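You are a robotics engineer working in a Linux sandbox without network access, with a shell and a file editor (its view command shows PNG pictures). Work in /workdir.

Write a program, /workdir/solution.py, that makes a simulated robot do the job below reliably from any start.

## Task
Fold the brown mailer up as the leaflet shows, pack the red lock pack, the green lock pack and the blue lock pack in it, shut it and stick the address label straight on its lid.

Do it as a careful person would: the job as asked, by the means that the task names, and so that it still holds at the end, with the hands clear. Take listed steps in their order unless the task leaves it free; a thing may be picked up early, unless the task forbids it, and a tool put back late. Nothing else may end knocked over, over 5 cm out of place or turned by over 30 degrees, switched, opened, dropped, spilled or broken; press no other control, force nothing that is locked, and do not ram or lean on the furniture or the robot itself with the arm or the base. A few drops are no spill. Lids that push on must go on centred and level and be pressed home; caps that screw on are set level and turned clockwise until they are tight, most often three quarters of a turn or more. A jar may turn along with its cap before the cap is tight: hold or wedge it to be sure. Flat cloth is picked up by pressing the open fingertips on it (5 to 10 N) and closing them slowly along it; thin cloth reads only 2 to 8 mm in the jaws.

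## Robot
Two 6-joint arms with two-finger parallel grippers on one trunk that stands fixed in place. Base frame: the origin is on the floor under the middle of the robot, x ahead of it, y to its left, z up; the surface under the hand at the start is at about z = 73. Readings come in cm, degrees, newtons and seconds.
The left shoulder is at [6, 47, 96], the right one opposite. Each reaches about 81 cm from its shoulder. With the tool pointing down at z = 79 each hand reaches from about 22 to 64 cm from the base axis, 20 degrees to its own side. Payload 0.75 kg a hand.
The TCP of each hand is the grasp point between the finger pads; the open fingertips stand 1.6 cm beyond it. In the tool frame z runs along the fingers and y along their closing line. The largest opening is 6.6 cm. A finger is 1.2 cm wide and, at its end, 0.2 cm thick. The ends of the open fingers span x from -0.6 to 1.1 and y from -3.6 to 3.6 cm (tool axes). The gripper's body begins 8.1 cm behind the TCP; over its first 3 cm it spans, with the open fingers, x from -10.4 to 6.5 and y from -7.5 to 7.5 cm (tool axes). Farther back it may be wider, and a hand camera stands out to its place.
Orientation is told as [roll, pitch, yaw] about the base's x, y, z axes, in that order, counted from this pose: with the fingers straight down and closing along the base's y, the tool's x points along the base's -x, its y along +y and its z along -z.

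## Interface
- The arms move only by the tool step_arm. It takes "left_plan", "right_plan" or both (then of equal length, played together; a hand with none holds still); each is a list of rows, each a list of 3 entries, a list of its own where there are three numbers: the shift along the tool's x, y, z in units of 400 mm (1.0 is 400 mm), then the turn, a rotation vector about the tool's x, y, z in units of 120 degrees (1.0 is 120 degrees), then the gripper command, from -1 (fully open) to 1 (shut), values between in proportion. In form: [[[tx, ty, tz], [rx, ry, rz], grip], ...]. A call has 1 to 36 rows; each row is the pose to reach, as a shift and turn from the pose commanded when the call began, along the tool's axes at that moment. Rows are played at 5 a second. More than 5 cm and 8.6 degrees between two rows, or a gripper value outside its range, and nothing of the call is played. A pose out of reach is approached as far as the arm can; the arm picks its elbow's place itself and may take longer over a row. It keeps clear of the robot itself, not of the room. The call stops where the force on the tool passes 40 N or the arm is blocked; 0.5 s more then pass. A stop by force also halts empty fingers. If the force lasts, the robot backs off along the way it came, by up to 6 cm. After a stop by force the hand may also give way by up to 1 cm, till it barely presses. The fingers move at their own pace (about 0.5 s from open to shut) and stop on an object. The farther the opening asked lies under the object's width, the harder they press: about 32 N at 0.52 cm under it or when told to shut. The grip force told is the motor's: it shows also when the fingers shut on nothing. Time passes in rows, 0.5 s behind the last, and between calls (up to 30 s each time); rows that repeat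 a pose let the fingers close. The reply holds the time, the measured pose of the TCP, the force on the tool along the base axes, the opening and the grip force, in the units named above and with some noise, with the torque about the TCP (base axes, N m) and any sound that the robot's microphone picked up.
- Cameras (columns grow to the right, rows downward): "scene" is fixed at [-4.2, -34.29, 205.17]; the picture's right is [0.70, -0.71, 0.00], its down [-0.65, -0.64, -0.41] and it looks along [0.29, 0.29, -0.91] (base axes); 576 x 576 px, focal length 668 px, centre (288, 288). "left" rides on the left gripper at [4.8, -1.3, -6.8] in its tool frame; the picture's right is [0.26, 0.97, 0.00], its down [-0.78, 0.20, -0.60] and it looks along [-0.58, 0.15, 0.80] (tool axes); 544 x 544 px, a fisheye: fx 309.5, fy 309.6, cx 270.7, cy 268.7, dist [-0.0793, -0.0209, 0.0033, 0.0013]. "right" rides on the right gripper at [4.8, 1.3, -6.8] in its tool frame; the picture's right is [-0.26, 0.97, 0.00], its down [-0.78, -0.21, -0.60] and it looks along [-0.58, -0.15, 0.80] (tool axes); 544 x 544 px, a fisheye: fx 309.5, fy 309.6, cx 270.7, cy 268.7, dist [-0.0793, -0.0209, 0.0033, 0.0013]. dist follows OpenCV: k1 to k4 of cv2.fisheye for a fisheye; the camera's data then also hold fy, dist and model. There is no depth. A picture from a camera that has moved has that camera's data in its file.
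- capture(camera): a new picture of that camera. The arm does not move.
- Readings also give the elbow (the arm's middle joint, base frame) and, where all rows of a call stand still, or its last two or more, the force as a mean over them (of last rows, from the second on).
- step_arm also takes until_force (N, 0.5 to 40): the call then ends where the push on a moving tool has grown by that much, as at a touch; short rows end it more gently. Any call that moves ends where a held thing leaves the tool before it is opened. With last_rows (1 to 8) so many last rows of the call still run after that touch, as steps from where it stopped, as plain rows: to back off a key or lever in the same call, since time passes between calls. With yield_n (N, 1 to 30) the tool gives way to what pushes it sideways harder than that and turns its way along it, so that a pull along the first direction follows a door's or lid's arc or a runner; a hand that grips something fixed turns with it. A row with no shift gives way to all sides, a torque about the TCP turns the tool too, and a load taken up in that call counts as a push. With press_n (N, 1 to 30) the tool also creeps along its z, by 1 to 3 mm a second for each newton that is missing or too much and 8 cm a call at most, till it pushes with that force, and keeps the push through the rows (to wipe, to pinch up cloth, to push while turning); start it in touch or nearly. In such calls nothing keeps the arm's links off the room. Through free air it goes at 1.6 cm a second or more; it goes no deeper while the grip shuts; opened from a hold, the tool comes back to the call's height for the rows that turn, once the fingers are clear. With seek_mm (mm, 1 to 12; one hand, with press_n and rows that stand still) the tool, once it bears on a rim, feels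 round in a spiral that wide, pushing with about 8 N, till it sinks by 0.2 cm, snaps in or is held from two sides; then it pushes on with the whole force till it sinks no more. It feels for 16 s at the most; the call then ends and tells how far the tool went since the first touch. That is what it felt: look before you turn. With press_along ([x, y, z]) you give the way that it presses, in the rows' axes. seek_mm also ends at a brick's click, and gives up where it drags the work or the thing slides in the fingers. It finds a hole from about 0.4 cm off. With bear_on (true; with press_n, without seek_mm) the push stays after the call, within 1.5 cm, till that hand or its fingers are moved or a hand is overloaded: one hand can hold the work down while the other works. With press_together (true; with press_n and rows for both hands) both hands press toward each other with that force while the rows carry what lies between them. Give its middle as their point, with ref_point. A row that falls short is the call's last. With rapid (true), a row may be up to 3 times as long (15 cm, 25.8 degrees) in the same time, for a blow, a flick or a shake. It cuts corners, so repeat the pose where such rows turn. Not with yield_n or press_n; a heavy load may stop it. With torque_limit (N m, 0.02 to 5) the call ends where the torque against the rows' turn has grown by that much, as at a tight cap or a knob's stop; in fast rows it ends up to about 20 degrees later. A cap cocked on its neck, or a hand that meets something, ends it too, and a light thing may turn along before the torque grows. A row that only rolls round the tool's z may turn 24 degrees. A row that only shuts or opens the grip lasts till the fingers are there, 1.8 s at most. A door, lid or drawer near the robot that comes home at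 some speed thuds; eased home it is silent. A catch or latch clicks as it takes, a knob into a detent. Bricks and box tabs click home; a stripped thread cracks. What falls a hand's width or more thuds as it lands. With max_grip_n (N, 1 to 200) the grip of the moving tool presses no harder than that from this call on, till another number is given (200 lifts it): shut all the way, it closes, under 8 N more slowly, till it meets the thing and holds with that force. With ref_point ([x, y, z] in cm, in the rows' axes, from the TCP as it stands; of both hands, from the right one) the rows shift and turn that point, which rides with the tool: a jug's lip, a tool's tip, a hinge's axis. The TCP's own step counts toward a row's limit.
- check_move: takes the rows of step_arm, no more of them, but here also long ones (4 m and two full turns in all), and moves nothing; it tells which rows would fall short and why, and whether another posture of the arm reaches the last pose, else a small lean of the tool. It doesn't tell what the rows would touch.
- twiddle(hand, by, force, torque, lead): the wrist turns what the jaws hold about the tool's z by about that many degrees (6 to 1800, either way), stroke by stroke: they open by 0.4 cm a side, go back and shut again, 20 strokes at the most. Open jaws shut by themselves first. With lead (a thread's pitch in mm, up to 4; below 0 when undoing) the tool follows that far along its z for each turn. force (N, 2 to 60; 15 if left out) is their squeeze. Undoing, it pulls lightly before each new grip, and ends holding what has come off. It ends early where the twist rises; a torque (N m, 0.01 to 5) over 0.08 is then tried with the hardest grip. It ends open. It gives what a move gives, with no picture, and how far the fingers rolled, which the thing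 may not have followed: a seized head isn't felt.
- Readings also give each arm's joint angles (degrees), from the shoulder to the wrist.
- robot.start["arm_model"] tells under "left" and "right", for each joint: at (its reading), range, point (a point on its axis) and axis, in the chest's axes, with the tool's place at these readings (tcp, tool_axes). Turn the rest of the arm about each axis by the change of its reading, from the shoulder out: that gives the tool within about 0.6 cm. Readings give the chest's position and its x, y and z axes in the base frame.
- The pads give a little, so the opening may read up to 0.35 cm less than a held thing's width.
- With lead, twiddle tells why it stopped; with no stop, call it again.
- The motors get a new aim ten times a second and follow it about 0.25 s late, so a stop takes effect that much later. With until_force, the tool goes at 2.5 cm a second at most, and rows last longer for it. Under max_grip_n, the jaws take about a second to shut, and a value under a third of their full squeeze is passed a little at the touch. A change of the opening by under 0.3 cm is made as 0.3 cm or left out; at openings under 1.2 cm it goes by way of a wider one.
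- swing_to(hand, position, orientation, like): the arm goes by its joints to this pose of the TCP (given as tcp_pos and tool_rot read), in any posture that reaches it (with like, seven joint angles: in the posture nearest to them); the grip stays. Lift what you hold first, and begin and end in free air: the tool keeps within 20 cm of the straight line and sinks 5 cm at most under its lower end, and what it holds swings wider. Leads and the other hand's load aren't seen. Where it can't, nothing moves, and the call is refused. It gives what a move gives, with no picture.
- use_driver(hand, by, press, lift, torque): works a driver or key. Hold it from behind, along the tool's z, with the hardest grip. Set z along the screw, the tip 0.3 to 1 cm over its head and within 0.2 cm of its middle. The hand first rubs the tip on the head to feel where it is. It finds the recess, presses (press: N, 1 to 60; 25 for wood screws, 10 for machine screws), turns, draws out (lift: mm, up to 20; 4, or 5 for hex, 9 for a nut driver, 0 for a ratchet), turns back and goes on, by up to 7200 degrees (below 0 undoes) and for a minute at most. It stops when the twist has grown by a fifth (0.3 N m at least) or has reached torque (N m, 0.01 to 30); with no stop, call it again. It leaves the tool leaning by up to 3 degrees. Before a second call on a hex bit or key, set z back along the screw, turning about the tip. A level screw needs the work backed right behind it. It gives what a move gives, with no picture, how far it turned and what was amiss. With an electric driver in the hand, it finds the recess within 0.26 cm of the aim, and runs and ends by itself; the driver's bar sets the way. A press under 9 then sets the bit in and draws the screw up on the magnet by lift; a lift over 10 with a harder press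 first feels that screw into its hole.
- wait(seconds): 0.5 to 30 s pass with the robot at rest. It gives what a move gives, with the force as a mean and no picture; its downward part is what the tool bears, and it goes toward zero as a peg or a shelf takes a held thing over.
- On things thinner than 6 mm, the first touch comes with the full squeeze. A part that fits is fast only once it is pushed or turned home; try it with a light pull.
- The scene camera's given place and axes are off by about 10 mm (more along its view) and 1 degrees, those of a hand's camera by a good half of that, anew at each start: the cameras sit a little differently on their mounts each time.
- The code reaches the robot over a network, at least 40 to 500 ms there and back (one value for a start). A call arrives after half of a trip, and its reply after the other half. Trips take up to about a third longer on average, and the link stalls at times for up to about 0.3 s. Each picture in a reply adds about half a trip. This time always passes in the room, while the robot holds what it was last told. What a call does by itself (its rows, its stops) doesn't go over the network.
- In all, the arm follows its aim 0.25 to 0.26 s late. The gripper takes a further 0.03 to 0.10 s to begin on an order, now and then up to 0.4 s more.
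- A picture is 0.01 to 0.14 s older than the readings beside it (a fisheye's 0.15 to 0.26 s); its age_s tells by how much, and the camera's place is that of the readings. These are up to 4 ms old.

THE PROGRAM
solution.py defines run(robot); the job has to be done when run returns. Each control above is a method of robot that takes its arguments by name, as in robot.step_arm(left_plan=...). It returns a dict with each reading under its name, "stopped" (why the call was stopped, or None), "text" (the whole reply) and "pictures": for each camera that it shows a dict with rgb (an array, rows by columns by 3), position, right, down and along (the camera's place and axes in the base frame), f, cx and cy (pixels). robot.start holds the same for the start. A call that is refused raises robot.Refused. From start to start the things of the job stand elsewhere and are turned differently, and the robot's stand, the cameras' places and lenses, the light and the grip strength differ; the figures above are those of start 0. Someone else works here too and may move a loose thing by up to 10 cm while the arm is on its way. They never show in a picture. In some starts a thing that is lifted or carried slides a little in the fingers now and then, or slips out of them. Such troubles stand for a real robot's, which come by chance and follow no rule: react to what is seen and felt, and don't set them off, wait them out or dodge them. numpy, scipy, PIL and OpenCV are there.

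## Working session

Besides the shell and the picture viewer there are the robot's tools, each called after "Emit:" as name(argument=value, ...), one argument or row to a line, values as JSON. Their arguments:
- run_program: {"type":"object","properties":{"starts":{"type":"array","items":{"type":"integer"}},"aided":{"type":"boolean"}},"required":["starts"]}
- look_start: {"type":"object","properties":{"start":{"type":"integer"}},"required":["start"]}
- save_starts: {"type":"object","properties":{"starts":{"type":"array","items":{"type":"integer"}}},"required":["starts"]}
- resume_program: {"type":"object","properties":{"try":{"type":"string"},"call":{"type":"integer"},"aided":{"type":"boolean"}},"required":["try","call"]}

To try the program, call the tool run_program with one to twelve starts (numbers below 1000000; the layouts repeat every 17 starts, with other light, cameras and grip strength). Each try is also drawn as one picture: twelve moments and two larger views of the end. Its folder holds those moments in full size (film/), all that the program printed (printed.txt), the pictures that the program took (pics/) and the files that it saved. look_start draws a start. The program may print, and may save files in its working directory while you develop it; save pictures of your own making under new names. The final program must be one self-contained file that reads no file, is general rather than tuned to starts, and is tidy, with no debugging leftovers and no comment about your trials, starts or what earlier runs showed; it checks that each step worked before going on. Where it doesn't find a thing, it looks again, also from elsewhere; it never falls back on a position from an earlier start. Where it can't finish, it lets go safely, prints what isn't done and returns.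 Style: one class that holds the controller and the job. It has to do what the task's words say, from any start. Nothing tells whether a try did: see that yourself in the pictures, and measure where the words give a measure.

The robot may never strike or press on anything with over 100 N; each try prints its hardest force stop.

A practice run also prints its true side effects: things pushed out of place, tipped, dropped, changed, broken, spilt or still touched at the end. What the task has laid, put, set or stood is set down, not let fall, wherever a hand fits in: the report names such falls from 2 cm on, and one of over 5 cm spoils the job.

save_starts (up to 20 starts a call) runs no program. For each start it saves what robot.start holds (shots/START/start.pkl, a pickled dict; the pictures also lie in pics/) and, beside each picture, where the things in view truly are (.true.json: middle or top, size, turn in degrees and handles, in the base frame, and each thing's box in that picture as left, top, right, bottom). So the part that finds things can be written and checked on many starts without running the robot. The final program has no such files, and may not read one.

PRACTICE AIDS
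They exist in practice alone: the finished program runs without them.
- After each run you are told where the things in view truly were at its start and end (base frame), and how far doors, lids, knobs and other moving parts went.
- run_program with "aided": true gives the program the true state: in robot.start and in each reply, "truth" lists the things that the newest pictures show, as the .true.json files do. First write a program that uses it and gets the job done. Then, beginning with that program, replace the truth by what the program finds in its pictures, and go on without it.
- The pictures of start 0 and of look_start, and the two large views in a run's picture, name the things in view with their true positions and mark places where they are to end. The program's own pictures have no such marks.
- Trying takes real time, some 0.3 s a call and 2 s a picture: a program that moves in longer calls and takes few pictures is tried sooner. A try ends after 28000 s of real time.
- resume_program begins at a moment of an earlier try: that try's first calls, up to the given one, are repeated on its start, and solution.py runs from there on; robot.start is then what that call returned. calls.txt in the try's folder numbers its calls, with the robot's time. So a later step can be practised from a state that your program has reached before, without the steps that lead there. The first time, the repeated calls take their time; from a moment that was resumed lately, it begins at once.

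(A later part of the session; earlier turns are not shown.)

View /workdir/tmp/a.png

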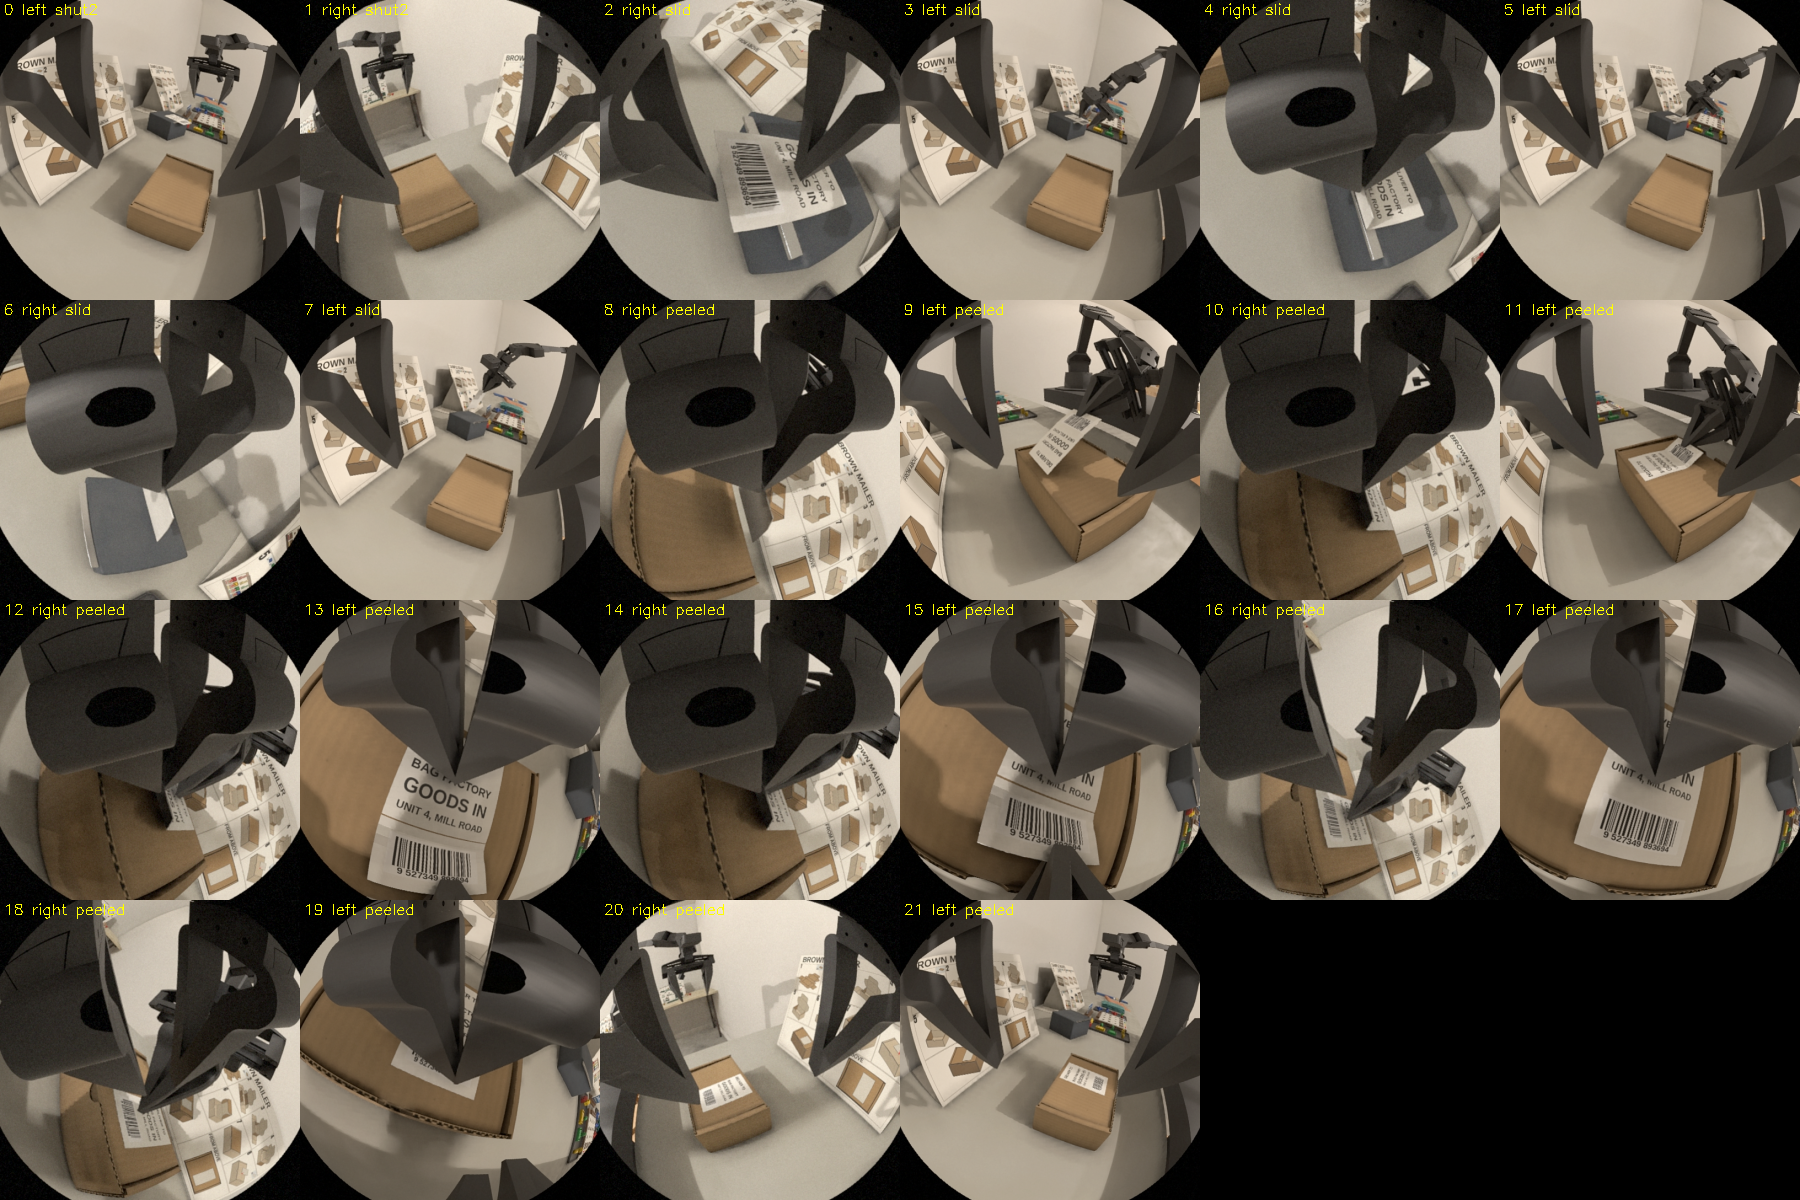

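View /workdir/runs/090_start4/film.png

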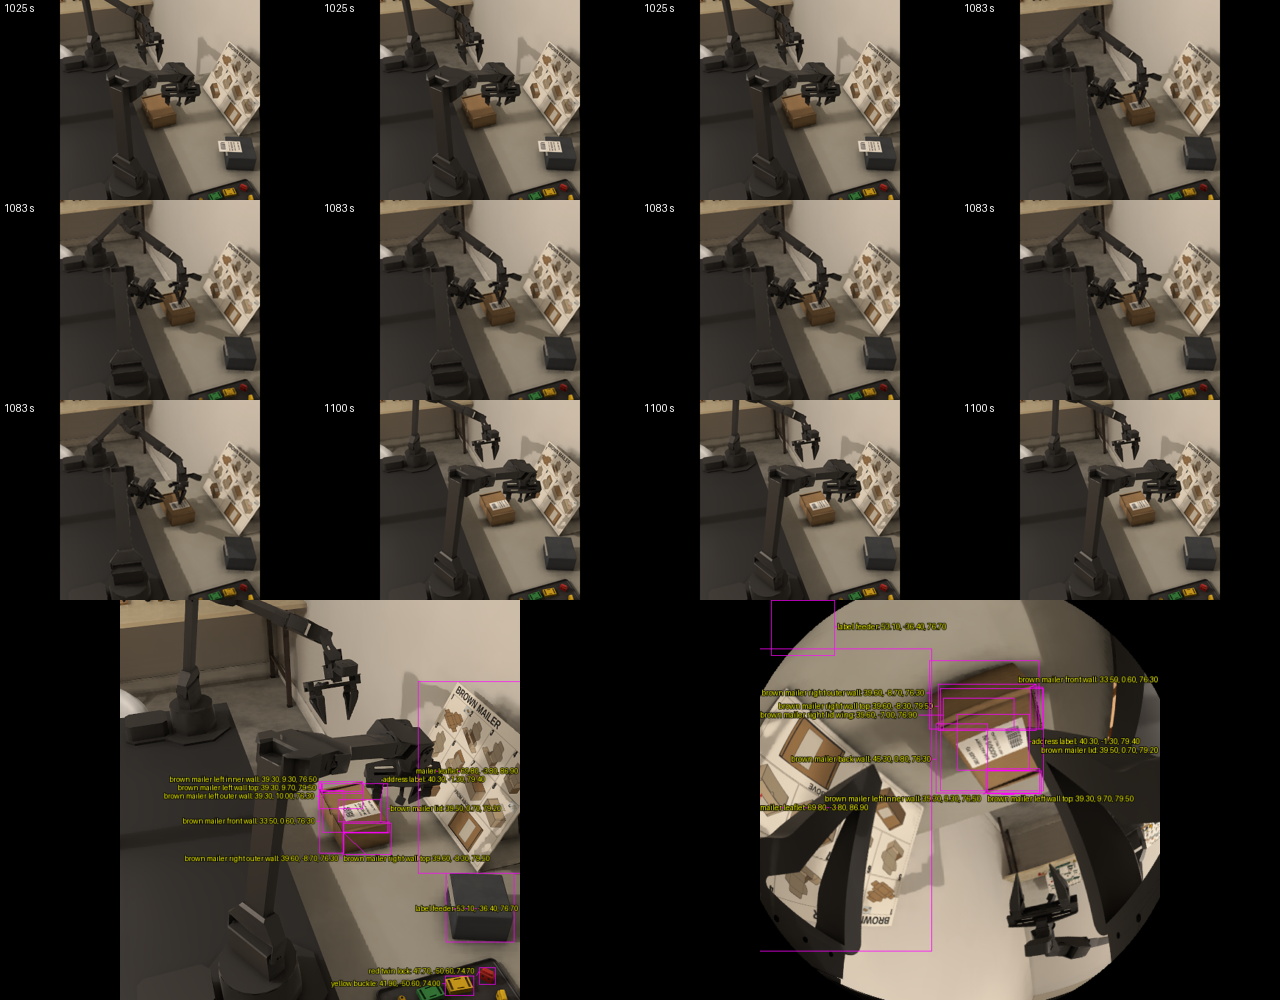

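View /workdir/tmp/leaf.png

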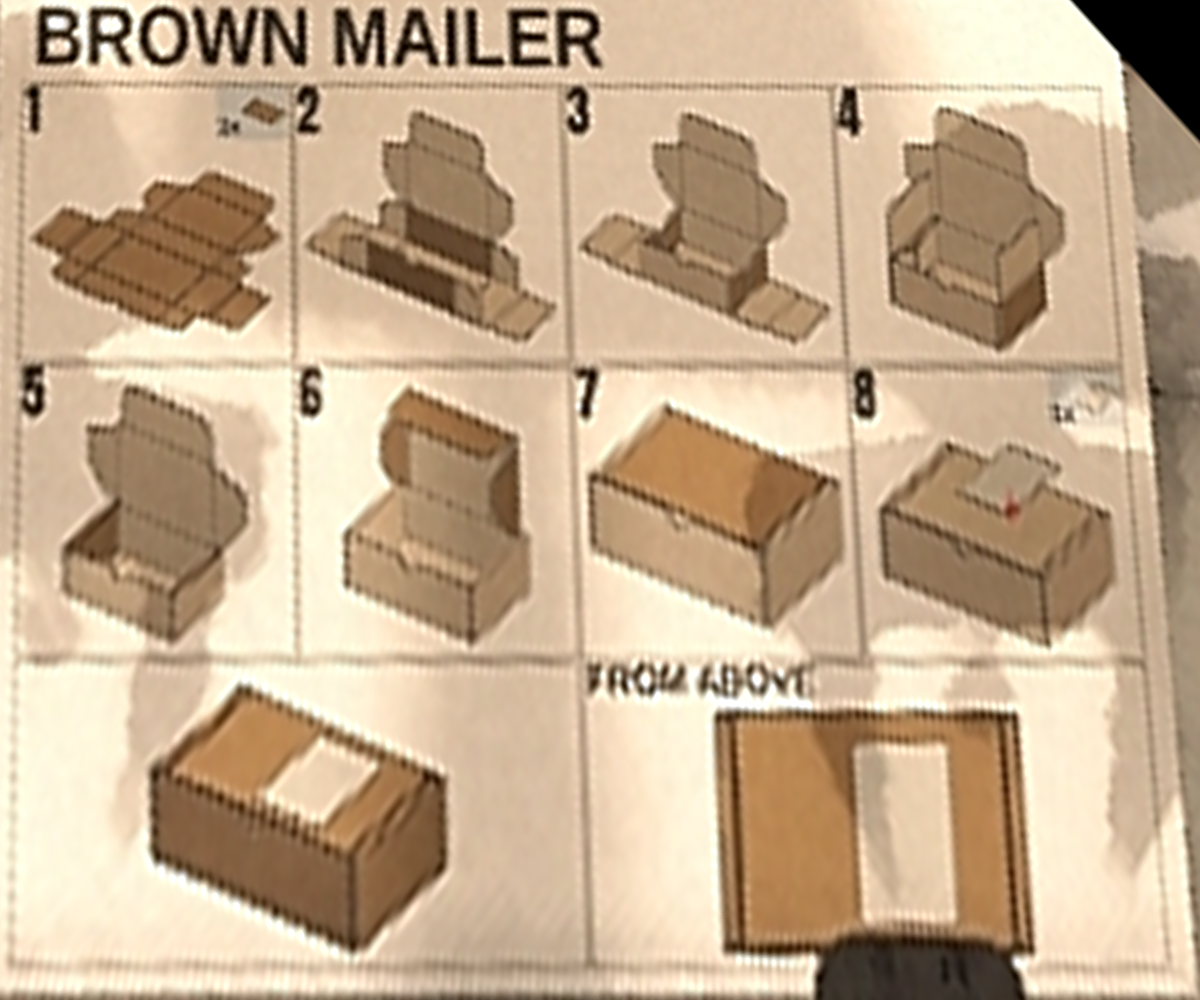

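```bash
cd /workdir && cat src/00_head.py src/10_motion.py
```

```text
"""Fold the brown mailer, pack the three lock packs, shut it and label it.

Lengths are in cm and angles in degrees. A pose is a 4 x 4 matrix. The box frame lies
on the table under the middle of the mailer's base, with X toward the lid and Y to the
left. Hand poses in it are written for either hand alike, with Y toward that hand's side.
"""
import cv2
import numpy as np
from scipy.ndimage import gaussian_filter, map_coordinates
from scipy.optimize import least_squares
from scipy.spatial import ConvexHull
from scipy.spatial.transform import Rotation

SIDE = {'left': 1, 'right': -1}
OTHER = {'left': 'right', 'right': 'left'}
TABLE = 73.0
CARD = 0.3
OPEN = 6.6
PACK = np.array([7.2, 4.8, 2.0])
COLOURS = ('red', 'green', 'blue')
JOINTS = [0, 1, 3, 4, 5, 6]
PLAY = np.array([0.14, 0.76, 0.48, 0.15, 0.2, 0.13])  # how far friction lets each joint trail
STIFFNESS = np.array([130, 500, 500, 140, 140, 60])  # of each joint, in N cm a degree
DOWN = np.diag([-1.0, 1.0, -1.0])
UP = np.array([0.0, 0.0, 1.0])


def turn(vector):
    return Rotation.from_rotvec(np.array(vector, float), degrees=True).as_matrix()


def turn_of(rotation):
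    return Rotation.from_matrix(rotation).as_rotvec(degrees=True)


def tool_axes(angles):
    return Rotation.from_euler('xyz', angles, degrees=True).as_matrix() @ DOWN


def frame(rotation=None, origin=(0, 0, 0)):
    pose = np.eye(4)
    if rotation is not None:
        pose[:3, :3] = rotation
    pose[:3, 3] = origin
    return pose


def on_table(x, y, yaw):
    return frame(turn([0, 0, yaw]), [x, y, TABLE])


FLOOR = on_table(0, 0, 0)


def heading(pose):
    return np.degrees(np.arctan2(pose[1, 0], pose[0, 0]))


def inverse(pose):
    return frame(pose[:3, :3].T, -pose[:3, :3].T @ pose[:3, 3])


def carry(pose, points):
    return np.asarray(points, float) @ pose[:3, :3].T + pose[:3, 3]


def unit(vectors):
    vectors = np.asarray(vectors, float)
    return vectors / (np.linalg.norm(vectors, axis=-1, keepdims=True) + 1e-12)


def between(a, b, share):
    swing = turn(share * turn_of(a[:3, :3].T @ b[:3, :3]))
    return frame(a[:3, :3] @ swing, a[:3, 3] + share * (b[:3, 3] - a[:3, 3]))


def apart(a, b):
    """Distance and angle between two poses."""
    return np.linalg.norm(a[:3, 3] - b[:3, 3]), np.linalg.norm(turn_of(a[:3, :3].T @ b[:3, :3]))


def sin(angle):
    return np.sin(np.radians(angle))


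def cos(angle):
    return np.cos(np.radians(angle))


def corners(size):
    """The corners of a block that stands on the origin."""
    return np.array([[x, y, z] for x in (-0.5, 0.5) for y in (-0.5, 0.5) for z in (0, 1)]) * size


def outside(outline, points):
    """How far each point lies outside the convex hull of an outline in the plane (below 0: inside)."""
    sides = ConvexHull(outline[:, :2]).equations
    return (points[..., :2] @ sides[:, :2].T + sides[:, 2]).max(-1)


def blank_panels():
    """The flat blank. Each panel: parent, crease's distance, outward direction, outline."""
    def both(half):
        return half + [(x, -y) for x, y in half[::-1]]

    ear = [(6.3, 9), (6.3, 14.2), (6.6, 14.45), (10.55, 14.45), (11.95, 12.1), (12.1, 9)]
    wing = [(12.5, 8.2), (13.1, 10), (14.2, 11.35), (15.6, 12.45), (17.5, 13.6), (21.1, 13.6), (23.05, 8.2)]
    inner = [(-5.7, 16.3), (-5.5, 22.55), (-4.3, 22.55), (-4.1, 22.85), (-2.2, 22.85), (-1.9, 22.55)]
    inner += [(-x, y) for x, y in inner[::-1]]
    panels = {
        'base': (None, 0, (0, 0), both([(-5.9, 9.33), (5.9, 9.33)])),
        'front': ('base', 5.9, (-1, 0), both([(-11.0, 0.01), (-12.2, 1.3), (-12.2, 9), (-5.9, 9)])),
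        'back': ('base', 5.9, (1, 0), both([(5.9, 9), (12.2, 9)])),
        'lid': ('back', 12.2, (1, 0), both([(12.2, 8.2), (23.7, 8.2)])),
        'tuck': ('lid', 23.7, (1, 0), both([(23.7, 7.75), (27.4, 7.75), (28.8, 7.2), (29.35, 5.8)])),
    }
    for side, s in SIDE.items():
        for name, parent, crease, outline in (
                ('front ear', 'front', 9.0, [(-x, y) for x, y in ear]),
                ('back ear', 'back', 9.0, ear),
                ('wing', 'lid', 8.2, wing),
                ('outer', 'base', 9.33, [(-6.05, 9.33), (-6.05, 15.64), (6.05, 15.64), (6.05, 9.33)]),
                ('top', f'{side} outer', 15.64, [(-6.05, 15.64), (-5.7, 16.3), (5.7, 16.3), (6.05, 15.64)]),
                ('inner', f'{side} top', 16.3, inner)):
            panels[f'{side} {name}'] = (parent, crease, (0, s), [(x, s * y) for x, y in outline])
    return panels


PANELS = blank_panels()
NAMES = list(PANELS)


class Failed(Exception):
    """A step could not be done."""


class MailerJob:
    """Drives the two arms through the job and watches the work with the hand cameras."""

    def __init__(self, robot):
        self.robot = robot
        self.now = robot.start
        self.chain, self.mount, self.sent, self.aim, self.width = {}, {}, {}, {}, {}
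        self.offset = {hand: np.zeros(6) for hand in SIDE}  # true joint angles less the read ones
        self.sag = {hand: 0.2 * np.eye(6)[1] for hand in SIDE}  # where the joints rest beside their command
        self.slack = {hand: np.zeros(6) for hand in SIDE}  # the side of its play each joint is driven on
        self.force = {hand: np.zeros(3) for hand in SIDE}  # what each fingertip is meant to push with
        self.bend = {hand: np.zeros(6) for hand in SIDE}  # how far that force bends the joints
        self.mount_error = {hand: frame() for hand in SIDE}
        self.grey = {}
        self.box = on_table(28, 0, 0)
        self.fold = dict.fromkeys(NAMES, 0.0)
        self.line = 0.0  # the y on which the mailer is worked on
        self.packs = {}
        self.prepare_blank()
        for hand in SIDE:
            self.chain[hand] = self.read_chain(robot.start['arm_model'][hand])
            self.mount[hand] = inverse(self.read_pose(hand)) @ self.camera_pose(robot.start['pictures'][hand])
            self.width[hand] = OPEN
            self.sent[hand] = self.read_pose(hand)
            self.aim[hand] = self.joints(hand)

    # ------------------------------------------------------------------ arms

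    def read_chain(self, model):
        axes = unit(np.array(model['axis'])[JOINTS])
        chest = np.array(self.now['chest position'])
        tool = Rotation.from_matrix(np.array(model['tool_axes']).T).as_matrix()
        return dict(zero=np.array(model['at'])[JOINTS], limits=np.array(model['range'])[JOINTS],
                    points=np.array(model['point'])[JOINTS] + chest, axes=axes,
                    cross=np.array([np.cross(np.eye(3), axis) for axis in axes]),
                    tool=frame(tool, np.array(model['tcp']) + chest))

    def forward(self, hand, joints, jacobian=False):
        chain = self.chain[hand]
        rotation, origin, points, axes = np.eye(3), np.zeros(3), [], []
        for point, axis, cross, angle in zip(chain['points'], chain['axes'], chain['cross'], joints - chain['zero']):
            points.append(rotation @ point + origin)
            axes.append(rotation @ axis)
            step = np.eye(3) + sin(angle) * cross + (1 - cos(angle)) * cross @ cross
            origin = origin + rotation @ (point - step @ point)
            rotation = rotation @ step
        pose = frame(rotation, origin) @ chain['tool']
        if not jacobian:
            return pose
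        return pose, np.vstack([np.cross(axes, pose[:3, 3] - np.array(points)).T, np.transpose(axes)])

    def solve(self, hand, goal, joints=None):
        """Joint angles for a tool pose, as near to it as the arm gets with its elbow and wrist bent the usual way."""
        limits = self.chain[hand]['limits']
        low = np.maximum(limits[:, 0] + 2, [-180, -180, 12, -160, 12, -180]) + self.offset[hand]
        high = np.minimum(limits[:, 1] - 1.5, [180, 180, 180, 160, 180, 180]) + self.offset[hand]
        if joints is None:
            joints = np.array([45, 25, 85, 0, 70, 45.0])
            twist = (inverse(self.forward(hand, joints)) @ goal)[:2, :2]
            spin = np.degrees(np.arctan2(twist[1, 0] - twist[0, 1], np.trace(twist)))
            joints[5] += spin * np.sign(self.chain[hand]['axes'][5] @ self.chain[hand]['tool'][:3, 2])
            tries = [self.solve(hand, goal, np.clip(joints + [0, 0, 0, 0, 0, lap], low, high))
                     for lap in (0, -360, 360) if abs(joints[5] + lap) < 260]
            return min(tries, key=lambda joints: np.dot(apart(self.forward(hand, joints), goal), [5, 1]))
        weight = np.array([1, 1, 1, 12, 12, 12])
        for _ in range(40):
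            pose, jacobian = self.forward(hand, joints, True)
            miss = np.r_[goal[:3, 3] - pose[:3, 3], np.radians(turn_of(goal[:3, :3] @ pose[:3, :3].T))] * weight
            jacobian = jacobian * weight[:, None]
            pull = jacobian.T @ miss
            jacobian[:, ((joints <= low) & (pull < 0)) | ((joints >= high) & (pull > 0))] = 0
            step = np.degrees(np.linalg.solve(jacobian.T @ jacobian + 0.3 * np.eye(6), jacobian.T @ miss))
            joints = np.clip(joints + step * min(1, 15 / (np.abs(step).max() + 1e-9)), low, high)
            if np.abs(step).max() < 0.01:
                break
        return joints

    def route(self, hand, way):
        """The waypoints, with more between them where a wide turn has to follow the wrist's own joints."""
        last, joints, route = (self.aimed(hand), self.width[hand]), self.aim[hand] + self.offset[hand], []
        for pose, width, force in way:
            goal = self.solve(hand, pose)
            count = int(np.abs(goal - joints)[3:].max() / 21) + 1
            for share in np.arange(1, count) / count:
                turned = self.forward(hand, joints + share * (goal - joints))[:3, :3]
                route.append((frame(turned, between(last[0], pose, share)[:3, 3]), last[1] + share * (width - last[1]), force))
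            route.append((pose, width, force))
            last, joints = (pose, width), goal
        return route

    def read_pose(self, hand):
        return frame(tool_axes(self.now[hand + '_tool_rot']), self.now[hand + '_tcp_pos'])

    def joints(self, hand, pose=None):
        """The joint angles as read, refined by the finer reading of the tool's pose."""
        goal = self.read_pose(hand) if pose is None else pose
        joints = np.array(self.now[hand + '_joint angles'])[JOINTS]
        weight = np.array([1, 1, 1, 20, 20, 20])
        for _ in range(4):
            pose, jacobian = self.forward(hand, joints, True)
            miss = np.r_[goal[:3, 3] - pose[:3, 3], np.radians(turn_of(goal[:3, :3] @ pose[:3, :3].T))] * weight
            jacobian = jacobian * weight[:, None]
            joints = joints + np.degrees(np.linalg.solve(jacobian.T @ jacobian + np.eye(6), jacobian.T @ miss))
        return joints

    def tool(self, hand):
        """Where the tool truly is."""
        return self.forward(hand, self.joints(hand) + self.offset[hand])

    def aimed(self, hand):
        """Where the tool was last meant to be."""
        return self.forward(hand, self.aim[hand] + self.offset[hand])

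    def move(self, left=None, right=None, pace=3.0, touching=False, rest=0, **options):
        """Take the hands through their waypoints, each (pose, opening, force); False if that was cut short.

        In free air the way starts from the measured pose, and what is missed at its end
        corrects the estimate of the sag.
        """
        ways = {hand: way if isinstance(way, list) else [way]
                for hand, way in (('left', left), ('right', right)) if way is not None}
        if not touching:
            self.restart(ways)
            ways = {hand: self.route(hand, way) for hand, way in ways.items()}
        last = {hand: (self.aimed(hand), self.width[hand], self.force[hand]) for hand in ways}
        rows = []
        for index in range(max(map(len, ways.values()))):
            goal = {hand: way[min(index, len(way) - 1)] for hand, way in ways.items()}
            gaps = np.array([[*apart(last[hand][0], goal[hand][0]), np.linalg.norm(goal[hand][2] - last[hand][2])]
                             for hand in ways])
            count = max(1, int(np.ceil((gaps / [pace, min(7.0, 6 * pace), 4.0]).max() - 0.02)))
            for share in np.arange(1, count + 1) / count:
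                rows.append({})
                for hand in ways:
                    width, force = (a + share * (b - a) for a, b in zip(last[hand][1:], goal[hand][1:]))
                    rows[-1][hand] = self.lead(hand, between(last[hand][0], goal[hand][0], share), force), width
            last = goal
        done = self.play(rows + rows[-1:] * rest, **options)
        if not done:
            self.restart(ways)
        elif not touching:
            for hand in ways:
                miss = np.clip(self.joints(hand) - self.aim[hand], -1, 1)
                self.sag[hand] = np.clip(self.sag[hand] + 0.25 * miss * np.abs(self.slack[hand]), -2, 2)
        return done

    def restart(self, hands):
        for hand in hands:
            self.aim[hand], self.force[hand], self.bend[hand] = self.joints(hand), np.zeros(3), np.zeros(6)

    def lead(self, hand, pose, force):
        """The command that brings the tool from its last aim to this true pose, pushing with this force.

        The joints are led by what the force bends them and by their friction's play.
        """
        joints = self.solve(hand, pose, self.aim[hand] + self.offset[hand]) - self.offset[hand]
        bend = self.forward(hand, joints, True)[1].T @ np.r_[force, np.cross(1.6 * pose[:3, 2], force)] / STIFFNESS
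        step = joints + bend - self.aim[hand] - self.bend[hand]
        self.slack[hand] = np.clip(self.slack[hand] + step / 0.1, -1, 1)
        self.aim[hand], self.force[hand], self.bend[hand] = joints, force, bend
        lever = np.linalg.norm((pose[:3, 3] - 12 * pose[:3, 2] - self.chain[hand]['points'][1])[:2]) / 50
        shoulder = np.eye(6)[1] * (lever - 0.8)  # the shoulder sags and sticks more, the farther the arm reaches
        return self.forward(hand, joints + bend - self.sag[hand] - shoulder + (PLAY + 0.55 * shoulder) * self.slack[hand])

    def play(self, rows, **options):
        """Send rows of {hand: (command, opening)}, split to the limits of step_arm."""
        last, steps = {hand: self.sent[hand] for hand in rows[0]}, []
        for row in rows:
            gaps = np.array([apart(last[hand], row[hand][0]) for hand in row])
            count = max(1, int(np.ceil((gaps / [4.8, 8.4]).max())))
            steps += [{hand: (between(last[hand], pose, (k + 1) / count), width) for hand, (pose, width) in row.items()}
                      for k in range(count)]
            last = {hand: row[hand][0] for hand in row}
        for first in range(0, len(steps), 36):
            part, plans = steps[first:first + 36], {}
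            for hand in last:
                shifts = [(inverse(self.sent[hand]) @ row[hand][0], row[hand][1]) for row in part]
                plans[hand + '_plan'] = [[(shift[:3, 3] / 40).tolist(), (turn_of(shift[:3, :3]) / 120).tolist(),
                                          float(np.clip(1 - 2 * width / OPEN, -1, 1))] for shift, width in shifts]
            self.now = self.robot.step_arm(**plans, **options)
            short = [hand for hand in last if self.now['stopped'] or f'{hand} hand out of reach' in self.now['text']]
            for hand in last:
                self.sent[hand] = self.read_pose(hand) if hand in short else part[-1][hand][0]
                self.width[hand] = part[-1][hand][1]
            if short:
                return False
        return True

    def go(self, left=None, right=None, within=0.25, **options):
        """Move through free air, then take up what the hands still miss."""
        ways = {hand: way if isinstance(way, list) else [way]
                for hand, way in (('left', left), ('right', right)) if way is not None}
        done = self.move(**ways, **options)
        for _ in range(2):
            off = {hand: way[-1] for hand, way in ways.items() if apart(self.tool(hand), self.aimed(hand))[0] > within}
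            if done and off:
                done = self.move(**off)
        return done

    def grip(self, hand, width, **options):
        self.play([{hand: (self.sent[hand], width)}] * 3, **options)

    def tip(self, hand, point, angles, width=0.0, finger=0, place=None, force=(0, 0, 0)):
        """The waypoint that puts a fingertip on a point of the box frame (Y toward this hand's side).

        The angles are the wrist's lean toward its own side, its lean ahead and its spin. Finger -1
        is the one on the hand's own side at no spin, 1 the other, 0 the middle between them.
        """
        s = -SIDE[hand]
        rotation = Rotation.from_euler('XYZ', np.multiply(angles, [s, 1, s]), degrees=True).as_matrix() @ DOWN
        end = [0.25, s * finger * (width / 2 + 0.1), 1.6]
        pose = frame(rotation, np.array(point, float) * [1, -s, 1] - rotation @ end)
        place = self.box if place is None else place
        return place @ pose, width, place[:3, :3] @ np.multiply(force, [1, -s, 1])

    def tip_at(self, hand, finger=0):
        """Where that fingertip is, in the same terms."""
        s = -SIDE[hand]
        end = [0.25, s * finger * (self.now[hand + '_width'] / 2 + 0.1), 1.6]
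        return carry(inverse(self.box) @ self.tool(hand), end) * [1, -s, 1]

    def shifted(self, hand, shift, width=None, force=(0, 0, 0)):
        """The waypoint that lies this far, in base axes, from the last aim."""
        return frame(None, shift) @ self.aimed(hand), self.width[hand] if width is None else width, np.array(force, float)
```

```bash
cd /workdir && cat src/20_vision.py src/25_things.py
```

```text
    # ------------------------------------------------------------------ pictures

    @staticmethod
    def camera_pose(shot):
        axes = np.stack([shot['right'], shot['down'], shot['along']], 1)
        return frame(Rotation.from_matrix(axes).as_matrix(), shot['position'])

    def picture(self, hand):
        return self.develop(hand, self.robot.capture(camera=hand)['pictures'][hand])

    def develop(self, hand, shot):
        """A view: the picture, its camera's true pose, its colours and what the hands may hide."""
        joints = self.joints(hand, self.camera_pose(shot) @ inverse(self.mount[hand]))
        view = dict(hand=hand, joints=joints, lens=np.array(shot['dist']), rgb=shot['rgb'],
                    focus=np.array([shot['f'], shot['fy']]), centre=np.array([shot['cx'], shot['cy']]))
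        self.place_camera(view)
        smooth = np.log(gaussian_filter(shot['rgb'].astype(np.float32), (0.8, 0.8, 0)) + 4)
        view['light'] = smooth.mean(-1)
        view['hidden'] = self.hidden_by_hands(view)
        tint = np.stack([smooth[..., 0] - smooth[..., 2], smooth[..., 0] - smooth[..., 1]], -1)
        if hand not in self.grey:
            self.grey[hand] = self.table_tint(view, tint)
        warm, red = np.moveaxis(tint - self.grey[hand], -1, 0)
        view['warm'], view['red'] = warm, red
        view['card'] = (np.clip((warm - 0.08) / 0.24, 0, 1) * np.clip((0.62 * warm + 0.14 - red) / 0.08, 0, 1)
                        * np.clip((view['light'] - 2.9) / 0.3, 0, 1))
        return view

    def place_camera(self, view):
        hand = view['hand']
        view['pose'] = self.forward(hand, view['joints'] + self.offset[hand]) @ self.mount[hand] @ self.mount_error[hand]

    def table_tint(self, view, tint):
        """The colour cast of this camera, from the greyer part of what lies on the table."""
        spots = np.array([[x, y, TABLE] for x in range(20, 60) for y in range(-30, 30)])
        pixels = self.project(view, spots)
        clear = (self.sample(view['hidden'], pixels, 1) < 0.5) & (self.sample(view['light'], pixels) > 4.2)
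        tints = np.stack([self.sample(tint[..., k], pixels[clear]) for k in range(2)], 1)
        return np.median(tints[tints[:, 0] < np.percentile(tints[:, 0], 10) + 0.15], axis=0)

    @staticmethod
    def project(view, points, pose=None):
        seen = carry(inverse(view['pose'] if pose is None else pose), points)
        radius = np.hypot(seen[..., 0], seen[..., 1]) + 1e-9
        angle = np.arctan2(radius, seen[..., 2])
        near = np.minimum(angle, 1.3)
        bent = near * np.polyval(np.r_[view['lens'][::-1], 1], near * near) + angle - near
        return view['centre'] + view['focus'] * seen[..., :2] * (bent / radius)[..., None]

    @staticmethod
    def rays(view, pixels):
        """Directions in the base frame along which these pixels look."""
        flat = (np.asarray(pixels, float) - view['centre']) / view['focus']
        bent = np.linalg.norm(flat, axis=-1, keepdims=True) + 1e-9
        angles = np.linspace(0, 1.3, 200)
        angle = np.interp(bent, angles * np.polyval(np.r_[view['lens'][::-1], 1], angles ** 2), angles)
        return np.concatenate([flat / bent * np.sin(angle), np.cos(angle)], -1) @ view['pose'][:3, :3].T

    @staticmethod
    def sample(image, pixels, beyond=0.0):
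        return map_coordinates(image, [pixels[..., 1], pixels[..., 0]], order=1, cval=beyond)

    @staticmethod
    def hand_blocks(width, body=True):
        """The corners of the convex blocks that make up a hand, in its tool frame."""
        def block(*levels):
            return np.array([[x, y, z] for xs, ys, z in levels for x in xs for y in ys])

        blocks = []
        for s in (1, -1):
            tip = ((-0.3, 0.8), s * (width / 2 + np.array([0, 0.2])), 1.6)
            root = ((-2.7, 2.7), s * (width / 2 + np.array([0.4, 2.8])), -5.3)
            slide = ((-2.7, 2.7), s * (width / 2 + np.array([-1.0, 3.6])), -7.8)
            blocks += [block(tip, root), block(root, slide)]
        if body:
            blocks += [block(((-2.5, 2), (-7.6, 7.6), -7.8), ((-2.5, 2), (-7.6, 7.6), -10.6)),
                       block(((2, 6.6), (-3, 3), -6.8), ((2, 6.6), (-3, 3), -10.5)),
                       block(((-11.8, -2), (-2.4, 2.4), -9.2), ((-11.8, -2), (-2.4, 2.4), -14.3)),
                       block(((-3.5, 3.5), (-3.5, 3.5), -10.6), ((-3.5, 3.5), (-3.5, 3.5), -24))]
        return blocks

    def hidden_by_hands(self, view):
        """A mask of what the hands or the robot's platform may cover, and of the picture's dark rim."""
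        hand, mask = view['hand'], np.zeros(view['rgb'].shape[:2], np.uint8)
        own = view['pose'] @ inverse(self.mount[hand] @ self.mount_error[hand])
        blocks = [carry(own, block) for block in self.hand_blocks(self.now[hand + '_width'], body=False)]
        blocks += [carry(self.tool(OTHER[hand]), block) for block in self.hand_blocks(self.now[OTHER[hand] + '_width'])]
        blocks += [np.array([[x, y + dy, z] for x in (8, 18) for dy in (0, 10) for z in (77.5, 83.7)])
                   for y in range(-50, 50, 10)]
        shares = np.linspace(0, 1, 7)[:, None, None, None]
        for block in blocks:
            points = (block[:, None] * shares + block[None] * (1 - shares)).reshape(-1, 3)
            ahead = unit(carry(inverse(view['pose']), points))[:, 2] > 0.25
            if ahead.sum() > 2:
                cv2.fillConvexPoly(mask, cv2.convexHull(self.project(view, points[ahead]).astype(np.int32)), 1)
        rows, columns = np.indices(mask.shape)
        mask[np.hypot(columns - view['centre'][0], rows - view['centre'][1]) > 292] = 1
        return cv2.dilate(mask, np.ones((13, 13), np.uint8)).astype(np.float32)

    # ------------------------------------------------------------------ the mailer in pictures

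    def prepare_blank(self):
        """A map of which panel lies where on the flat blank, and sample points along all outlines."""
        self.panel_map = np.full((1280, 1280), -1, np.int16)
        rim = []
        for index, (_, _, _, outline) in enumerate(PANELS.values()):
            outline = np.array(outline, float)
            cv2.fillPoly(self.panel_map, [np.round((outline[:, ::-1] + 32) * 20).astype(np.int32)], index)
            for a, b in zip(outline, np.roll(outline, -1, 0)):
                length = np.linalg.norm(b - a)
                if length > 1.2:
                    rim += [[index, *(a + (b - a) * share / length), CARD / 2, *(b - a) / length, 0]
                            for share in np.linspace(0.4, length - 0.4, int(length / 0.55))]
        rim = np.array(rim)
        self.rings = [np.array([[*np.add(a, np.subtract(b, a) * share), CARD / 2] for a, b in zip(outline, outline[1:] + outline[:1])
                                for share in (0, 0.25, 0.5, 0.75)]) for *_, outline in PANELS.values()]
        self.rim_panel, self.rim_point, self.rim_along = rim[:, 0].astype(int), rim[:, 1:4], rim[:, 4:]

    @staticmethod
    def panel_poses(box, fold):
        """For each panel, the pose that takes the flat blank's coordinates to where it is."""
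        poses = {'base': box}
        for name, (parent, crease, (x, y), _) in list(PANELS.items())[1:]:
            pivot, cross = np.array([x * crease, y * crease, CARD / 2]), np.array([[0, 0, -x], [0, 0, -y], [x, y, 0]])
            rotation = np.eye(3) + sin(fold[name]) * cross + (1 - cos(fold[name])) * cross @ cross
            poses[name] = poses[parent] @ frame(rotation, pivot - rotation @ pivot)
        return np.array(list(poses.values()))

    def first_hit(self, poses, eye, directions):
        """For each ray, the index of the nearest panel that it meets (-1 for none) and how far off that is."""
        hit, depth = np.full(len(directions), -1), np.full(len(directions), np.inf)
        for index, pose in enumerate(poses):
            start, along = (eye - pose[:3, 3]) @ pose[:3, :3], directions @ pose[:3, :3]
            reach = (CARD / 2 - start[2]) / (along[:, 2] + 1e-9)
            cells = np.clip((start[:2] + reach[:, None] * along[:, :2] + 32) * 20 + 0.5, 0, 1279).astype(int)
            met = (self.panel_map[cells[:, 0], cells[:, 1]] == index) & (reach > 0) & (reach < depth)
            hit[met], depth[met] = index, reach[met]
        return hit, depth

    @staticmethod
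    def placed(poses, panels, points):
        return np.einsum('nij,nj->ni', poses[panels, :3, :3], points) + poses[panels, :3, 3]

    def contour(self, view, poses):
        """The card's visible edges: panel, point on the blank, pixel, outward normal, and whether free of card behind."""
        eye, panels = view['pose'][:3, 3], self.rim_panel
        points = self.placed(poses, panels, self.rim_point)
        along = np.einsum('nij,nj->ni', poses[panels, :3, :3], self.rim_along)
        sight = unit(points - eye)
        across = unit(np.cross(along, sight))
        (one, near), (two, far) = (self.first_hit(poses, eye, unit(sight + s * 0.013 * across)) for s in (1, -1))
        flip = one == panels
        across[flip] *= -1
        beyond, gap = np.where(flip, two, one), np.where(flip, far, near) - np.linalg.norm(points - eye, axis=1)
        normals = poses[:, :3, 2]
        flush = (beyond >= 0) & (np.abs((normals[panels] * normals[beyond]).sum(1)) > 0.93) & (np.abs(gap) < 1.0)
        keep = ((one == panels) != (two == panels)) & ~flush & (gap > -0.8)
        flat = self.rim_point + np.sign((normals[panels] * across).sum(1))[:, None] * [0, 0, CARD / 2]
        points = self.placed(poses, panels, flat)
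        pixels = self.project(view, points)
        tangent = unit(self.project(view, points + 0.05 * along) - pixels)
        normal = tangent[:, ::-1] * [1, -1]
        normal *= np.sign(((self.project(view, points + 0.05 * across) - pixels) * normal).sum(1))[:, None]
        keep &= self.sample(view['hidden'], pixels, 1) < 0.5
        return panels[keep], flat[keep], pixels[keep], normal[keep], beyond[keep] < 0

    def match_edges(self, view, poses, reach):
        """Where the picture shows each predicted edge, searched along its normal."""
        panels, flat, pixels, normal, free = self.contour(view, poses)
        steps = np.arange(-reach - 4, reach + 4.1, 0.5)
        line = pixels[:, None] + steps[:, None] * normal[:, None]
        card, light = self.sample(view['card'], line), self.sample(view['light'], line)
        covered = self.sample(view['hidden'], line, 1) > 0.5
        outline = 0.5 * (card[:, :-16] - card[:, 16:]) * 0.5 + 0.4 * (card[:, 4:-12] - card[:, 12:-4])
        outline += 0.35 * (card[:, 6:-10] - card[:, 10:-6])
        inner = np.minimum(np.abs(light[:, 6:-10] - light[:, 10:-6]) * 4, 1) * np.minimum(card[:, 2:-14], card[:, 14:-2])
        score = np.where(free[:, None], outline, inner) * ~covered[:, 8:-8]
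        best = (score * (1 - 0.4 * (steps[8:-8] / reach) ** 2)).argmax(1)
        found = score[np.arange(len(best)), best] > np.where(free, 0.4, 0.25)
        return dict(panels=panels, flat=flat, normal=normal, free=free, found=found,
                    pixels=pixels + steps[8:-8][best][:, None] * normal)

    def track(self, views, box, fold, loose=None, box_spread=3.0, camera_spread=(0.3, 0.08), reaches=(16, 10, 6, 4, 3)):
        """Fit the box's place, the loose creases (name: spread) and a small error of each camera to the edges.

        Gives the box, the creases, the cameras' poses and the last matches, with how far off each is.
        """
        loose = loose or {}
        spread = np.r_[box_spread * np.array([1, 1, 4]), list(loose.values()),
                       np.tile(np.repeat(camera_spread, 3), len(views))]

        def unpack(x):
            x = x * spread
            angles = {**fold, **{name: fold[name] + change for name, change in zip(loose, x[3:])}}
            errors = x[3 + len(loose):].reshape(-1, 6)
            cameras = [view['pose'] @ frame(turn(e[:3]), e[3:]) for view, e in zip(views, errors)]
            return box @ frame(turn([0, 0, x[2]]), [x[0], x[1], 0]), angles, cameras

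        def misses(x):
            place, angles, cameras = unpack(x)
            poses = self.panel_poses(place, angles)
            return np.concatenate([((self.project(view, self.placed(poses, m['panels'], m['flat']), camera)
                                     - m['pixels']) * m['normal']).sum(1)
                                   for view, camera, m in zip(views, cameras, matches)])

        x = np.zeros(len(spread))
        for reach in reaches:
            place, angles, cameras = unpack(x)
            poses = self.panel_poses(place, angles)
            matches = [self.match_edges({**view, 'pose': camera}, poses, reach) for view, camera in zip(views, cameras)]
            edges = {key: np.concatenate([m[key] for m in matches]) for key in ('panels', 'free', 'found')}
            miss = misses(x)
            slope = np.stack([(misses(x + 1e-3 * step) - miss) * 1e3 for step in np.eye(len(x))], 1)
            scale, step = max(1.0, reach / 4), np.zeros(len(x))
            for _ in range(8):
                weight = edges['found'] * np.where(edges['free'], 1, 0.4) / (1 + ((miss + slope @ step) / scale) ** 2)
                weighted = slope.T * weight / (3 * scale) ** 2
                step = -np.linalg.solve(weighted @ slope + np.eye(len(x)), weighted @ miss + x)
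            x = x + step
        edges['miss'] = np.abs(misses(x))
        edges['good'] = edges['found'] & (edges['miss'] < 2)
        return (*unpack(x), edges)

    def search(self, views, fold, around, span, turns, grain):
        """The place of the box, within a span of a guess, that best covers the brown in the views."""
        poses, probes = self.panel_poses(around, fold), []
        for view in views:
            panels, flat, pixels, normal, free = self.contour({**view, 'hidden': 0 * view['hidden']}, poses)
            take = np.flatnonzero(free)[::max(1, free.sum() // 70)]
            points = self.placed(poses, panels[take], flat[take])
            depth = np.linalg.norm(points - view['pose'][:3, 3], axis=1, keepdims=True)
            outward = unit(self.rays(view, pixels[take] + 2 * normal[take]) - self.rays(view, pixels[take]))
            inside, outside = (carry(inverse(around), points + s * outward * (0.6 * grain + 0.01 * depth)) for s in (-1, 1))
            evidence = np.where(view['hidden'] > 0.5, 0, 2 * view['card'] - 1)
            probes.append((view, gaussian_filter(evidence, 2), inside, outside))
        steps = np.arange(-span, span + 0.01, grain)
        shifts = np.array([[x, y, 0] for x in steps for y in steps])
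        best, most = around, -np.inf
        for yaw in turns:
            turned, score = around @ frame(turn([0, 0, yaw])), 0
            for view, evidence, inside, outside in probes:
                card, clear = (self.sample(evidence, self.project(view, carry(turned, points) + shifts[:, None]))
                               for points in (inside, outside))
                score = score + (card + np.minimum(card, -clear)).sum(1)
            if score.max() > most:
                best, most = frame(None, shifts[score.argmax()]) @ turned, score.max()
        return best

    def cover(self, views, box, fold):
        """How many more brown pixels than others the mailer would cover in these views."""
        points = [carry(pose, ring) for pose, ring in zip(self.panel_poses(box, fold), self.rings)]
        ends, total = np.cumsum([len(ring) for ring in self.rings])[:-1], 0.0
        for view in views:
            mask = np.zeros(view['card'].shape, np.uint8)
            for ring in np.split(np.round(self.project(view, np.concatenate(points)) * 4).astype(np.int32), ends):
                cv2.fillPoly(mask, [ring], 1, shift=2)
            total += ((2 * view['card'] - 1) * (1 - view['hidden']))[mask > 0].sum()
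        return total

    def scan(self, views, box, fold, name):
        """The angle of a crease that suits the outline in the views best; in doubt, the nearest to the expected one."""
        angles = np.r_[fold[name], np.arange(-40, 126, 5.0)]
        covers = [self.cover(views, box, {**fold, name: angle}) - 4 * abs(angle - fold[name]) for angle in angles]
        return angles[np.argmax(covers)]

    # ------------------------------------------------------------------ calibration

    def calibrate(self):
        """Find the flat blank, and from views of it the joints' offsets and the cameras' seats."""
        stations = (([33, 17, 92], [0, 10, 0]), ([31, 14, 85], [0, 0, -45]), ([32, 13, 85], [32, 0, 0]),
                    ([33, 17, 85], [25, 0, 90]), ([31, 18, 85], [0, 0, 75]))
        views = []
        for point, angles in stations:
            self.move(**{hand: self.tip(hand, np.subtract(point, TABLE * UP), angles, OPEN, place=FLOOR)
                         for hand in SIDE}, pace=4.0, rest=2)
            views += [self.picture(hand) for hand in SIDE]
        if not self.adjust(views):
            raise Failed('the flat mailer was not found')
        return views

    def adjust(self, views):
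        self.box = self.search(views[:2], self.fold, on_table(28, 0, 5), 18, range(-48, 49, 6), 2.0)
        sightings = []
        for view in views:
            start = self.search([view], self.fold, self.box, 3, range(-9, 10, 3), 0.75)
            _, _, (camera,), edges = self.track([view], start, self.fold, box_spread=1e-3, camera_spread=(3, 1),
                                                reaches=(24, 20, 14, 9, 6, 4, 3))
            if edges['good'].sum() > max(40, 0.4 * len(edges['good'])):
                sightings.append((view, inverse(start) @ camera))
        spread = np.tile([1, 1, 1, 2.5, 1.5, 1.5, 0.5, 0.5, 0.5, 0.35, 0.35, 0.35], 2)

        def misses(x):
            self.box, found = on_table(*x[:3]), []
            for hand, values in zip(SIDE, x[3:].reshape(2, 12)):
                self.offset[hand], self.mount_error[hand] = values[:6], frame(turn(values[6:9]), values[9:])
            for view, seen in sightings:
                self.place_camera(view)
                error = view['pose'] @ inverse(self.box @ seen)
                below = np.r_[view['pose'][:2, 3] + 6 * view['pose'][:2, 2], TABLE]
                found += [*(carry(error, below) - below) / 0.1, *turn_of(error[:3, :3]) / 0.4]
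            return np.r_[found, x[3:] / spread]

        fit = least_squares(misses, np.r_[self.box[:2, 3], heading(self.box), np.zeros(24)], loss='soft_l1')
        errors = np.linalg.norm(misses(fit.x)[:-24].reshape(-1, 6), axis=1)
        return all(sum(view['hand'] == hand and error < 5 for (view, _), error in zip(sightings, errors)) >= 4
                   for hand in SIDE)


    # ------------------------------------------------------------------ packs and label in pictures

    @staticmethod
    def paint(view, colour):
        """Where the picture shows a pack's colour."""
        warm, red = view['warm'], view['red']
        mask = {'red': (red > 0.7) & (warm > 0.7), 'green': (red < -0.4) & (warm - red > 0.1),
                'blue': (warm < -0.55) & (warm - red < -0.25)}[colour]
        mask = (mask & (view['hidden'] < 0.5) & (view['light'] > 2.6)).astype(np.uint8)
        return cv2.morphologyEx(mask, cv2.MORPH_OPEN, np.ones((2, 2), np.uint8), anchor=(0, 0)) & mask

    def on_level(self, view, pixels, height):
        """The points that these pixels show, if they lie this high over the table."""
        eye, rays = view['pose'][:3, 3], self.rays(view, pixels)
        return eye + rays * ((TABLE + height - eye[2]) / np.minimum(rays[..., 2:], -1e-3))

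    def see_pack(self, view, colour, level=0.0):
        """A pack's pose from its outline and how well that is seen, or None."""
        pixels = np.argwhere(self.paint(view, colour))[:, ::-1]
        spots = self.on_level(view, pixels, level + 1.5)
        near = (spots[:, 0] > 14) & (spots[:, 0] < 72) & (spots[:, 1] > -28) & (spots[:, 1] < 44)
        pixels, spots, found = pixels[near], spots[near], []
        while len(pixels) > 40 and len(found) < 3:
            part = np.linalg.norm(spots - np.median(spots[np.linalg.norm(spots - spots[0], axis=1) < 9], 0), axis=1) < 7
            part[0] = True
            if part.sum() > 40:
                found.append(self.fit_pack(view, pixels[part], spots[part].mean(0), level))
            pixels, spots = pixels[~part], spots[~part]
        return max((sight for sight in found if sight[1] > 0), key=lambda sight: sight[1], default=None)

    def fit_pack(self, view, pixels, middle, level):
        def filled(points):
            hull = cv2.convexHull(np.round(points * 8).astype(np.int32))
            return cv2.fillConvexPoly(np.zeros(view['hidden'].shape, np.uint8), hull, 1, shift=3)

        def pose(x):
            return frame(turn([0, 0, x[2]]), [x[0], x[1], TABLE + level])

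        def outline(x):
            return self.project(view, carry(pose(x), corners(PACK)))

        seen, clear = filled(pixels), view['hidden'] < 0.5
        rim = np.argwhere(seen > cv2.erode(seen, np.ones((3, 3), np.uint8)))[::2, ::-1]
        free = self.sample(cv2.dilate(view['hidden'], np.ones((7, 7), np.uint8)), rim) < 0.5

        def misses(x):
            miss = outside(outline(x), rim)
            return np.r_[np.where(free, miss, np.maximum(miss, 0)), 0.3 * (x[:2] - middle[:2])]

        x = min((least_squares(misses, [*middle[:2], yaw], loss='soft_l1', x_scale=[1, 1, 15], max_nfev=20)
                 for yaw in (0, 60, 120)), key=lambda fit: fit.cost).x
        model = filled(outline(x))
        overlap = (seen & model)[clear].sum() / max(1, (seen | model)[clear].sum())
        shown = model[clear].sum() / max(1, model.sum())
        return pose(x), (overlap > 0.78 and shown > 0.5) * overlap * shown ** 3 * np.sqrt(model.sum())

    def see_packs(self, views, colours=COLOURS):
        """Note the best sighting of each pack in these views; gives the colours that were seen."""
        seen = []
        for colour in colours:
            sights = [sight for sight in (self.see_pack(view, colour) for view in views) if sight]
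            if sights:
                self.packs[colour] = max(sights, key=lambda sight: sight[1])[0]
                seen.append(colour)
        return seen
```

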